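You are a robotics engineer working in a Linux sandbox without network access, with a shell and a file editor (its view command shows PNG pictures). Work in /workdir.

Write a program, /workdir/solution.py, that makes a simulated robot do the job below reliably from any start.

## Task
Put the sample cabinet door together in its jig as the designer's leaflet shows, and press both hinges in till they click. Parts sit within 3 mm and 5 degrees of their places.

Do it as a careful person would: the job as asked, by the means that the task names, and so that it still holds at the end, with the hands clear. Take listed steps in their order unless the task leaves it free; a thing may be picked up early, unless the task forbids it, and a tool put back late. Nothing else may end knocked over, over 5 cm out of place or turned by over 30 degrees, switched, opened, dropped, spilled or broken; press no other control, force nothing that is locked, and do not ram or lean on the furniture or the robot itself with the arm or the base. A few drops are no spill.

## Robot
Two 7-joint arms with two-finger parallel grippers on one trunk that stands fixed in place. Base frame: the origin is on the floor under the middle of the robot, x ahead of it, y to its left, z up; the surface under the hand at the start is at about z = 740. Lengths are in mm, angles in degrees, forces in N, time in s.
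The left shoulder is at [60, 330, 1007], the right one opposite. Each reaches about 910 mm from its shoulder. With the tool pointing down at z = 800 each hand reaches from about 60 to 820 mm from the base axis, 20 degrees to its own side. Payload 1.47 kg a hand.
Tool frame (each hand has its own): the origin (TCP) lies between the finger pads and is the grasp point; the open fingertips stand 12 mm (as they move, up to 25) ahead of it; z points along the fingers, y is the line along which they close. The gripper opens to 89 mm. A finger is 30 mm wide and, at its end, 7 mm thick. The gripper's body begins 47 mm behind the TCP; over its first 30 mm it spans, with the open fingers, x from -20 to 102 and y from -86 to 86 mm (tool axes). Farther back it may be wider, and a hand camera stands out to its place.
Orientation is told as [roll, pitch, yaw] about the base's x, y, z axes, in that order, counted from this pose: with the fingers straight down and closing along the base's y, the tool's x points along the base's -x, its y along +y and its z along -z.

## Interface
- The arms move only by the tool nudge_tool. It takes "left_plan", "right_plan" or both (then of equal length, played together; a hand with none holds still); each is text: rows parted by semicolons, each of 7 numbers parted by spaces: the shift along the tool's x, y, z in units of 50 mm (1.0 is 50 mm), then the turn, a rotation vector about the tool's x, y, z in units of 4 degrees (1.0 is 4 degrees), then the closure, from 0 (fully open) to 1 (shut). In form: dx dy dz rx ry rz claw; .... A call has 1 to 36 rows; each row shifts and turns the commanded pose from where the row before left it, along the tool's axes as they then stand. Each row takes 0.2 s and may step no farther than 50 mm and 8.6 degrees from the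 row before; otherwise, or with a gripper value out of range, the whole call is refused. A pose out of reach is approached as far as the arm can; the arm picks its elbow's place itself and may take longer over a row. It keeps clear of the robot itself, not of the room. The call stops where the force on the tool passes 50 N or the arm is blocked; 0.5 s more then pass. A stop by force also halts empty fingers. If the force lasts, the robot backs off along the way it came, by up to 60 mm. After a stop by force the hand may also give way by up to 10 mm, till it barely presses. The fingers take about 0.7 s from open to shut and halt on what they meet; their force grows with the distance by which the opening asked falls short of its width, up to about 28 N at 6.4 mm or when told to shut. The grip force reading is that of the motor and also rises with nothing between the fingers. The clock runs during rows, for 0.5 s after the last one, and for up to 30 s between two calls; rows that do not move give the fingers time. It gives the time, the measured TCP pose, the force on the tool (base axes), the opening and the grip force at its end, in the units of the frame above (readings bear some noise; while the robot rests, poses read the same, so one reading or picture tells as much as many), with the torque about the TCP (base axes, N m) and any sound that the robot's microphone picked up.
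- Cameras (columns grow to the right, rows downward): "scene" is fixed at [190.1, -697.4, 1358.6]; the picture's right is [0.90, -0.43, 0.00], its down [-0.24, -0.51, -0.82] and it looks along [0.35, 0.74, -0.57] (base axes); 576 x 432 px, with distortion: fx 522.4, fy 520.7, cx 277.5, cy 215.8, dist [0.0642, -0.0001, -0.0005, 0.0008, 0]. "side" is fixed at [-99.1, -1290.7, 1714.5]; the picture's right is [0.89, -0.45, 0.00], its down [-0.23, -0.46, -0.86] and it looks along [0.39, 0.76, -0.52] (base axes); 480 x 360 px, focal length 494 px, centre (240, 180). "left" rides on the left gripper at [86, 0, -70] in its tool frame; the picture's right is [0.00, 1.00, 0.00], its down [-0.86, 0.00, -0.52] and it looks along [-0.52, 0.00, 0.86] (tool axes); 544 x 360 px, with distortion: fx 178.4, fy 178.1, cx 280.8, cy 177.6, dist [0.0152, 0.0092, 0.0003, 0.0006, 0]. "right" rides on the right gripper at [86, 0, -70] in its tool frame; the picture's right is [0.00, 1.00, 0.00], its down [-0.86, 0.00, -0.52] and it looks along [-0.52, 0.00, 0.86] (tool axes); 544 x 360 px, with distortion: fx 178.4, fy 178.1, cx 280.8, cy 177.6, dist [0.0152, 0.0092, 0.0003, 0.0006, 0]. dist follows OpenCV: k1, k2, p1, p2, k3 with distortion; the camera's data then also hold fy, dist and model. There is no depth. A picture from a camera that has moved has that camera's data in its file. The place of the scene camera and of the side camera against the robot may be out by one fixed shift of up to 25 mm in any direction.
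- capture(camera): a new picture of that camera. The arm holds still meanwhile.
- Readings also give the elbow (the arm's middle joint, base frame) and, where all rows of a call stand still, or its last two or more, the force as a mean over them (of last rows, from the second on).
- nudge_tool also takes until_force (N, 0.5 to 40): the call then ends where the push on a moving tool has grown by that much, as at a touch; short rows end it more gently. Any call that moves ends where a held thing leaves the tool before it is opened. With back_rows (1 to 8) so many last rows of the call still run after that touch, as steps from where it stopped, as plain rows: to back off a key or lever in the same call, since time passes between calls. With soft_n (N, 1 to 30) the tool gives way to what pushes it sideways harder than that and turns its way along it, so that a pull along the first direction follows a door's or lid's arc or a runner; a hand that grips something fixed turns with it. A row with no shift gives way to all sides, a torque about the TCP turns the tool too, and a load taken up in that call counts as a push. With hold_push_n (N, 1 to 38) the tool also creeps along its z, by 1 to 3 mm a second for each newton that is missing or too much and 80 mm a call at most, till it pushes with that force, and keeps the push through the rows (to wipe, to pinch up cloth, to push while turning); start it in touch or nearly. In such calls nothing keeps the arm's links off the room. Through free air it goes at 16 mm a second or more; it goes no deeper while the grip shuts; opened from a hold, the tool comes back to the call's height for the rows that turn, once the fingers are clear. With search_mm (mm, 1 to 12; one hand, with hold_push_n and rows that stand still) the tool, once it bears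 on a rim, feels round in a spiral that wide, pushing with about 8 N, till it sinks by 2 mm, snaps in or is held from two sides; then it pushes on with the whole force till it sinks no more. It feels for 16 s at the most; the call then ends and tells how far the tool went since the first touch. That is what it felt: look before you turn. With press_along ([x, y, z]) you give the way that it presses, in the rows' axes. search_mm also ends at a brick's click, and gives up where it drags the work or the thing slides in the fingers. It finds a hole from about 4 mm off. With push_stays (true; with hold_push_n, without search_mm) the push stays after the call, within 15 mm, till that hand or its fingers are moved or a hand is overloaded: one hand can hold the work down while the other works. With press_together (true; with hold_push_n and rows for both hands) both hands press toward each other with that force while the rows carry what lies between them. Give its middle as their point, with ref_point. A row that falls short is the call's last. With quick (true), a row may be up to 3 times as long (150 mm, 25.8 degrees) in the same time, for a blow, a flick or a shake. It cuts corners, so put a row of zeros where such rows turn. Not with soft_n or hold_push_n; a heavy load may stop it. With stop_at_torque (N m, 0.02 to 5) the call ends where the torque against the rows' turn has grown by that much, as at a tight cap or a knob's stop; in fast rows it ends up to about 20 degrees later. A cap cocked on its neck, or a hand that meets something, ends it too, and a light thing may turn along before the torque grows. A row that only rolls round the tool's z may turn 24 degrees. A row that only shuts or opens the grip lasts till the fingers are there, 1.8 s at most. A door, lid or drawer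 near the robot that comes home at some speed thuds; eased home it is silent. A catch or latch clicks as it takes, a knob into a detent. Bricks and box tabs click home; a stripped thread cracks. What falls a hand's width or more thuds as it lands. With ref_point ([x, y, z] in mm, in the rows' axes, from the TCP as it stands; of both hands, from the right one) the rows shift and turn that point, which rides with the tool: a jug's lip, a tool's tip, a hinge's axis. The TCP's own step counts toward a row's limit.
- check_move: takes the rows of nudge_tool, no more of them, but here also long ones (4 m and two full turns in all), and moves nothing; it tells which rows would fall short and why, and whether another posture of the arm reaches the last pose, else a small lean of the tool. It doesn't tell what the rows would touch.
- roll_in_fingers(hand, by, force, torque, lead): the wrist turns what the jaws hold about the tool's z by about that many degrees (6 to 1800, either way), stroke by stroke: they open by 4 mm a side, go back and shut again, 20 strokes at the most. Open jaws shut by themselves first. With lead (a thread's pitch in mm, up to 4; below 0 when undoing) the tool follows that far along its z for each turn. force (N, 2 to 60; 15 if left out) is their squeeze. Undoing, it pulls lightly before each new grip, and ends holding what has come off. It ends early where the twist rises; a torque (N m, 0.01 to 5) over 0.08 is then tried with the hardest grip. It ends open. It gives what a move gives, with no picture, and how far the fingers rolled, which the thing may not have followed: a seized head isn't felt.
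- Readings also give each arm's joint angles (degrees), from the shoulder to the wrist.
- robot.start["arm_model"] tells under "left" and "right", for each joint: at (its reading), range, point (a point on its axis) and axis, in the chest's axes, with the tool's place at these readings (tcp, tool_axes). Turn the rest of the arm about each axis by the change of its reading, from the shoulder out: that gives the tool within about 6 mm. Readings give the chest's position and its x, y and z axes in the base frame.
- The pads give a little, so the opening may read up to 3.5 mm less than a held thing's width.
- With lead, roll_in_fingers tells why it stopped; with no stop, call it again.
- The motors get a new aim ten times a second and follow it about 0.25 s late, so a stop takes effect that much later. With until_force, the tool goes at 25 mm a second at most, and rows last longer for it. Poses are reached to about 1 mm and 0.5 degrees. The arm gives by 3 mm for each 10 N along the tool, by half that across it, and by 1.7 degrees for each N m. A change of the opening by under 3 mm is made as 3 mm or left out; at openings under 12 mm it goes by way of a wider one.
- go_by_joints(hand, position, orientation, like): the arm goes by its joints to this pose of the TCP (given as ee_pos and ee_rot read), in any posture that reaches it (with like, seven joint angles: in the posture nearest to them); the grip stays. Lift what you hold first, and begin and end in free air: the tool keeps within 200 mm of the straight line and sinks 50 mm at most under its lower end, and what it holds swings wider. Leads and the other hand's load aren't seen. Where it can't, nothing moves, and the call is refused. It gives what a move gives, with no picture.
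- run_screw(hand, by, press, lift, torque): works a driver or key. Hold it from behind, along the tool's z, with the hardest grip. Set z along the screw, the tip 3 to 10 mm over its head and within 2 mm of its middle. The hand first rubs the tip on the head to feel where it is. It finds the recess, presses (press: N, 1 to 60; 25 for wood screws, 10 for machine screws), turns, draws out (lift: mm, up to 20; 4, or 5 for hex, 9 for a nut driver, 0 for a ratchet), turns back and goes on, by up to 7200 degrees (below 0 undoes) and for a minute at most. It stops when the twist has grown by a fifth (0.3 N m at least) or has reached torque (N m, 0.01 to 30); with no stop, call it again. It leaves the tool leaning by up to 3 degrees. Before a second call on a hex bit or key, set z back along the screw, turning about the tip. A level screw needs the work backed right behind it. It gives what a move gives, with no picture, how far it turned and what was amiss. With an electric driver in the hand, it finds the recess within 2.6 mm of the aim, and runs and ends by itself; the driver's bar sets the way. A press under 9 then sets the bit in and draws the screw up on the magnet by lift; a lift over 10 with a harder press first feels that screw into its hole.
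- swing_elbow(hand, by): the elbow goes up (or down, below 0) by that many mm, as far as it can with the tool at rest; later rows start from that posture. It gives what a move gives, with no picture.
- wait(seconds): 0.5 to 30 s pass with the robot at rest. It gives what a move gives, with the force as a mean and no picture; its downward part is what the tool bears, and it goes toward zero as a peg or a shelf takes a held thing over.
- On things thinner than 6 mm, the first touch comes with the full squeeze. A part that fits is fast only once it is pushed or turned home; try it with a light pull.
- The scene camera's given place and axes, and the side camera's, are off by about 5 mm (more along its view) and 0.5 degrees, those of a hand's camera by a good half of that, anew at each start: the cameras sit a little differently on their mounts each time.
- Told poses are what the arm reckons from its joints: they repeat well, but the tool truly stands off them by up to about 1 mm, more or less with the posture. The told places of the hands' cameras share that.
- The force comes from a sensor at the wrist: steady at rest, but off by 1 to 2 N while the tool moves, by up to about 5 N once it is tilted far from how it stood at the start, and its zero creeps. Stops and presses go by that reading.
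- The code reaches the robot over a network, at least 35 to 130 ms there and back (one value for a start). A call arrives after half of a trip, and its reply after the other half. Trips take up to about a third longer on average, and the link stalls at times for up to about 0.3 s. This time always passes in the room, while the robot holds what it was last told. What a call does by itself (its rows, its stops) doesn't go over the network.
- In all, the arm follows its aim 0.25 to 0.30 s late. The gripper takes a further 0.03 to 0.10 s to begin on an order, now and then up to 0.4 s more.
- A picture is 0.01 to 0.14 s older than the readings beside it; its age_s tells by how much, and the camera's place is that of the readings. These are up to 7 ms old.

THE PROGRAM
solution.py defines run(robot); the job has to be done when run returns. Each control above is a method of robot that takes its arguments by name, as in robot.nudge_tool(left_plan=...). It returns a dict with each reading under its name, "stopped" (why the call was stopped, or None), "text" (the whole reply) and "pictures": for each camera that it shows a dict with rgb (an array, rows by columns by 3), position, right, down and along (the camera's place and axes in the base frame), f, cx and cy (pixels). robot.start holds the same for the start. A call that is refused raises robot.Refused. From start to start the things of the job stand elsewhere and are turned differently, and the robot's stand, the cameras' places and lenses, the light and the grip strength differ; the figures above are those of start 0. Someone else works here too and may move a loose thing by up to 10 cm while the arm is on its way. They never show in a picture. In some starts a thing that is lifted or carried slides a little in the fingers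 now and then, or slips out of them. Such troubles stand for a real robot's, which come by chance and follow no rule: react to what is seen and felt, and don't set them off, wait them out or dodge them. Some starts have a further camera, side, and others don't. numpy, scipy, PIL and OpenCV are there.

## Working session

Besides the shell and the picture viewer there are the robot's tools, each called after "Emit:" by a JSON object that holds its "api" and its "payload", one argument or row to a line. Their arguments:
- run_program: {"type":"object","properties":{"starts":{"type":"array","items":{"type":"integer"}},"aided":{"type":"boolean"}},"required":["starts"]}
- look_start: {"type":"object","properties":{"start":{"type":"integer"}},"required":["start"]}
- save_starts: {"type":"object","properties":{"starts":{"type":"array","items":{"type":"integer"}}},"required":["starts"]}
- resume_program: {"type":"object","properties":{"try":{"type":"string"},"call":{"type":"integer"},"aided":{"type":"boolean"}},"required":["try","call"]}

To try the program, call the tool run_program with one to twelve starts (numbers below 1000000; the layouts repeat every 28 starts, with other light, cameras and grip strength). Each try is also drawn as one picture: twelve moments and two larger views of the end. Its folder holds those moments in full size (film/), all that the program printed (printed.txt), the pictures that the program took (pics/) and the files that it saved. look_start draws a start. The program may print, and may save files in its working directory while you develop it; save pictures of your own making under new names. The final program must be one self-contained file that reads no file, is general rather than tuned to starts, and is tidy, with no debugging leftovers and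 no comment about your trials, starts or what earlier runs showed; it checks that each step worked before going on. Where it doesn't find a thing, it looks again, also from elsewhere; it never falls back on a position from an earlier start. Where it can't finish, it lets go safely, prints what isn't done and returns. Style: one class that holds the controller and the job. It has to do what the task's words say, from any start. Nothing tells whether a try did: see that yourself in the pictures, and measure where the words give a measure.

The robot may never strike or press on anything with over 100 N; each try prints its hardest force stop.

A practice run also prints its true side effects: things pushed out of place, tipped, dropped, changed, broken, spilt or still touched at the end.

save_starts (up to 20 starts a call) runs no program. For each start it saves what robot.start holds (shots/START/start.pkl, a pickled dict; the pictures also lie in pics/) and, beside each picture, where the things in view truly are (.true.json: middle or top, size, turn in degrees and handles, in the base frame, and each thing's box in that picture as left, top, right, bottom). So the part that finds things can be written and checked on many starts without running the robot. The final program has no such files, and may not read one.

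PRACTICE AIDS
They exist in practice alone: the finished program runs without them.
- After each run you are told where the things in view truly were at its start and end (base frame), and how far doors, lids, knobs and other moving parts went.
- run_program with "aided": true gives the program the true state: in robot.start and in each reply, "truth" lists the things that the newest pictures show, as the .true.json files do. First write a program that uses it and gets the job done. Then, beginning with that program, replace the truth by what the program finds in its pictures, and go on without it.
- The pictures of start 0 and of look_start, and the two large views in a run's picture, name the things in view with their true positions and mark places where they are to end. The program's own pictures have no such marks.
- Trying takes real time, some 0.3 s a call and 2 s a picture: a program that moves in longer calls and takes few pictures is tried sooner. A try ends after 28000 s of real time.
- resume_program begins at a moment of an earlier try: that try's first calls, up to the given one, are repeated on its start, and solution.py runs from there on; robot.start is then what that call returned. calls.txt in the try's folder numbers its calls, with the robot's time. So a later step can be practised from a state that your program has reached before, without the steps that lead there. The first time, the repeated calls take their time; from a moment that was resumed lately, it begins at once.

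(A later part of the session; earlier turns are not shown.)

View /workdir/v/b.png

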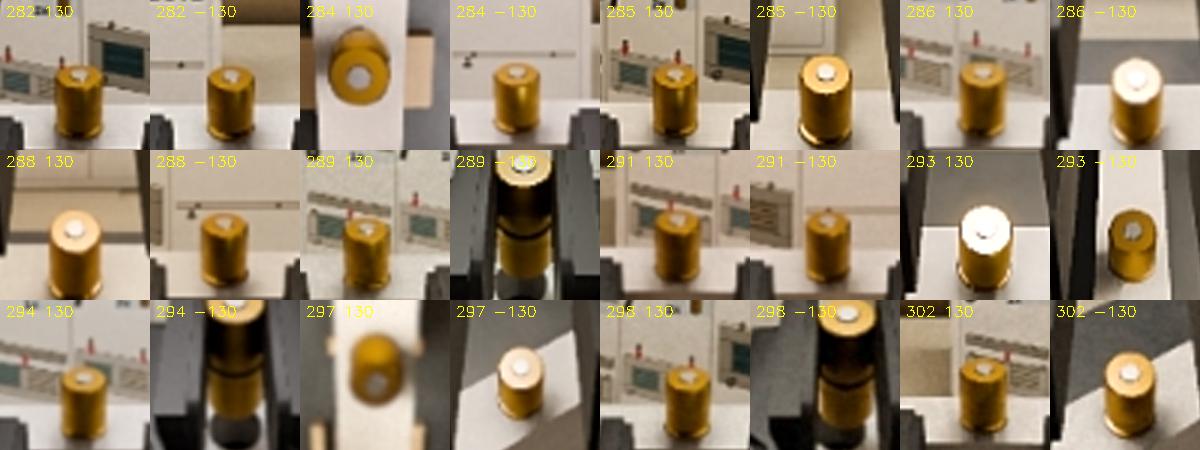

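View /workdir/v/a.png

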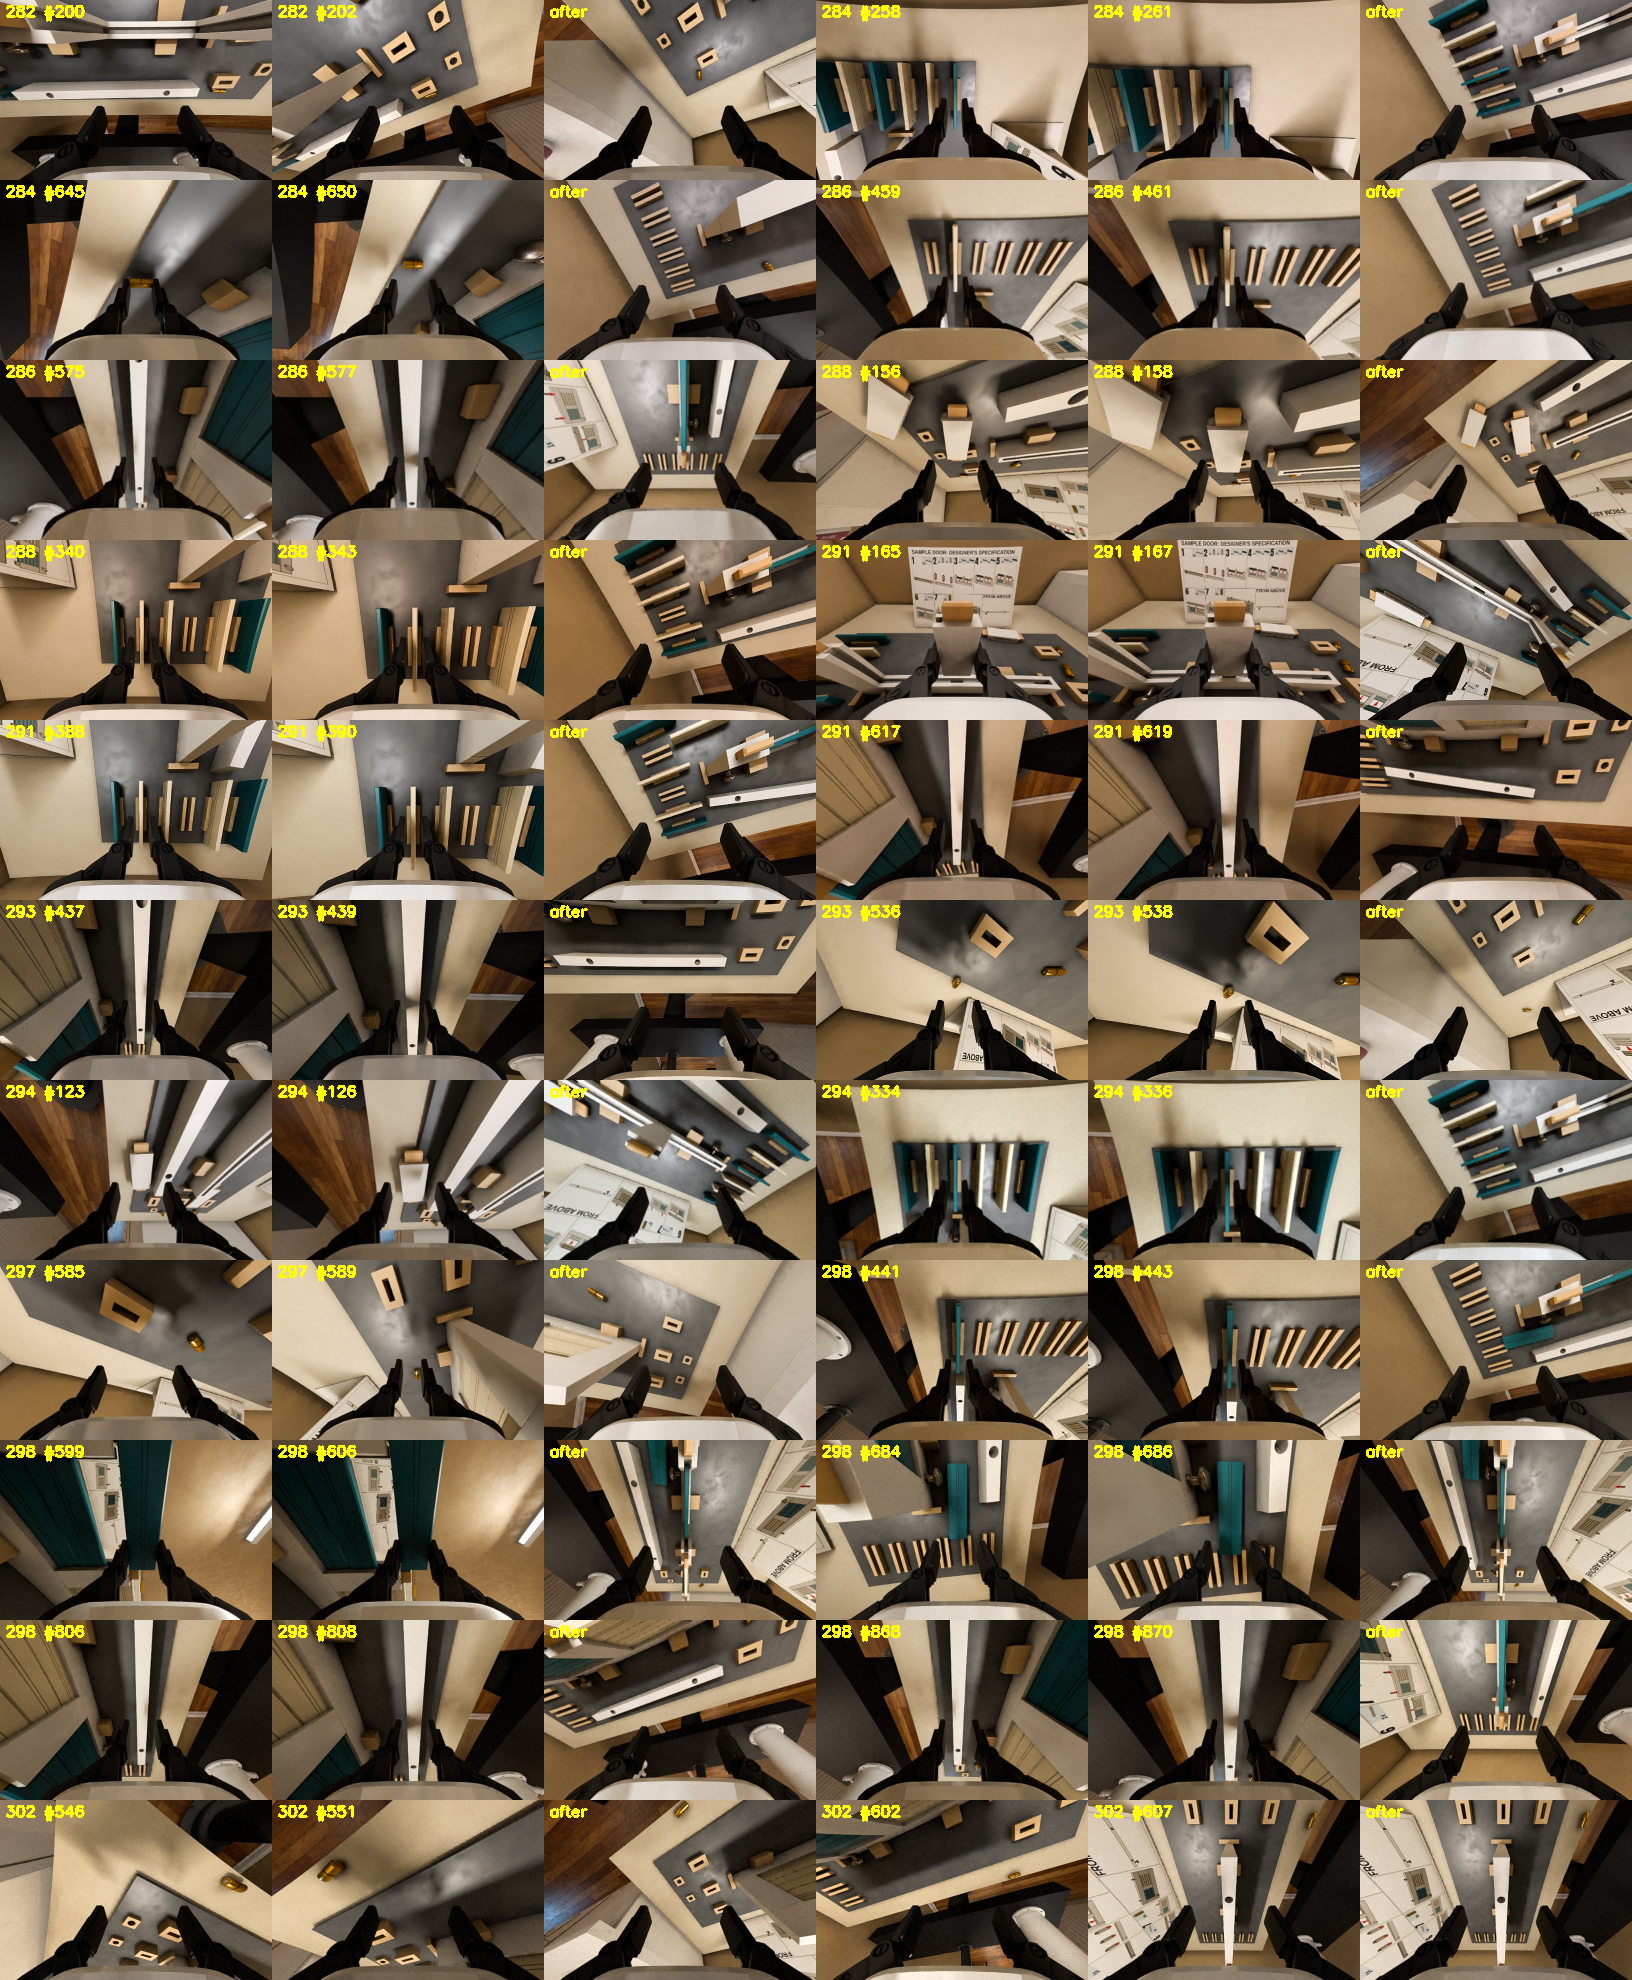

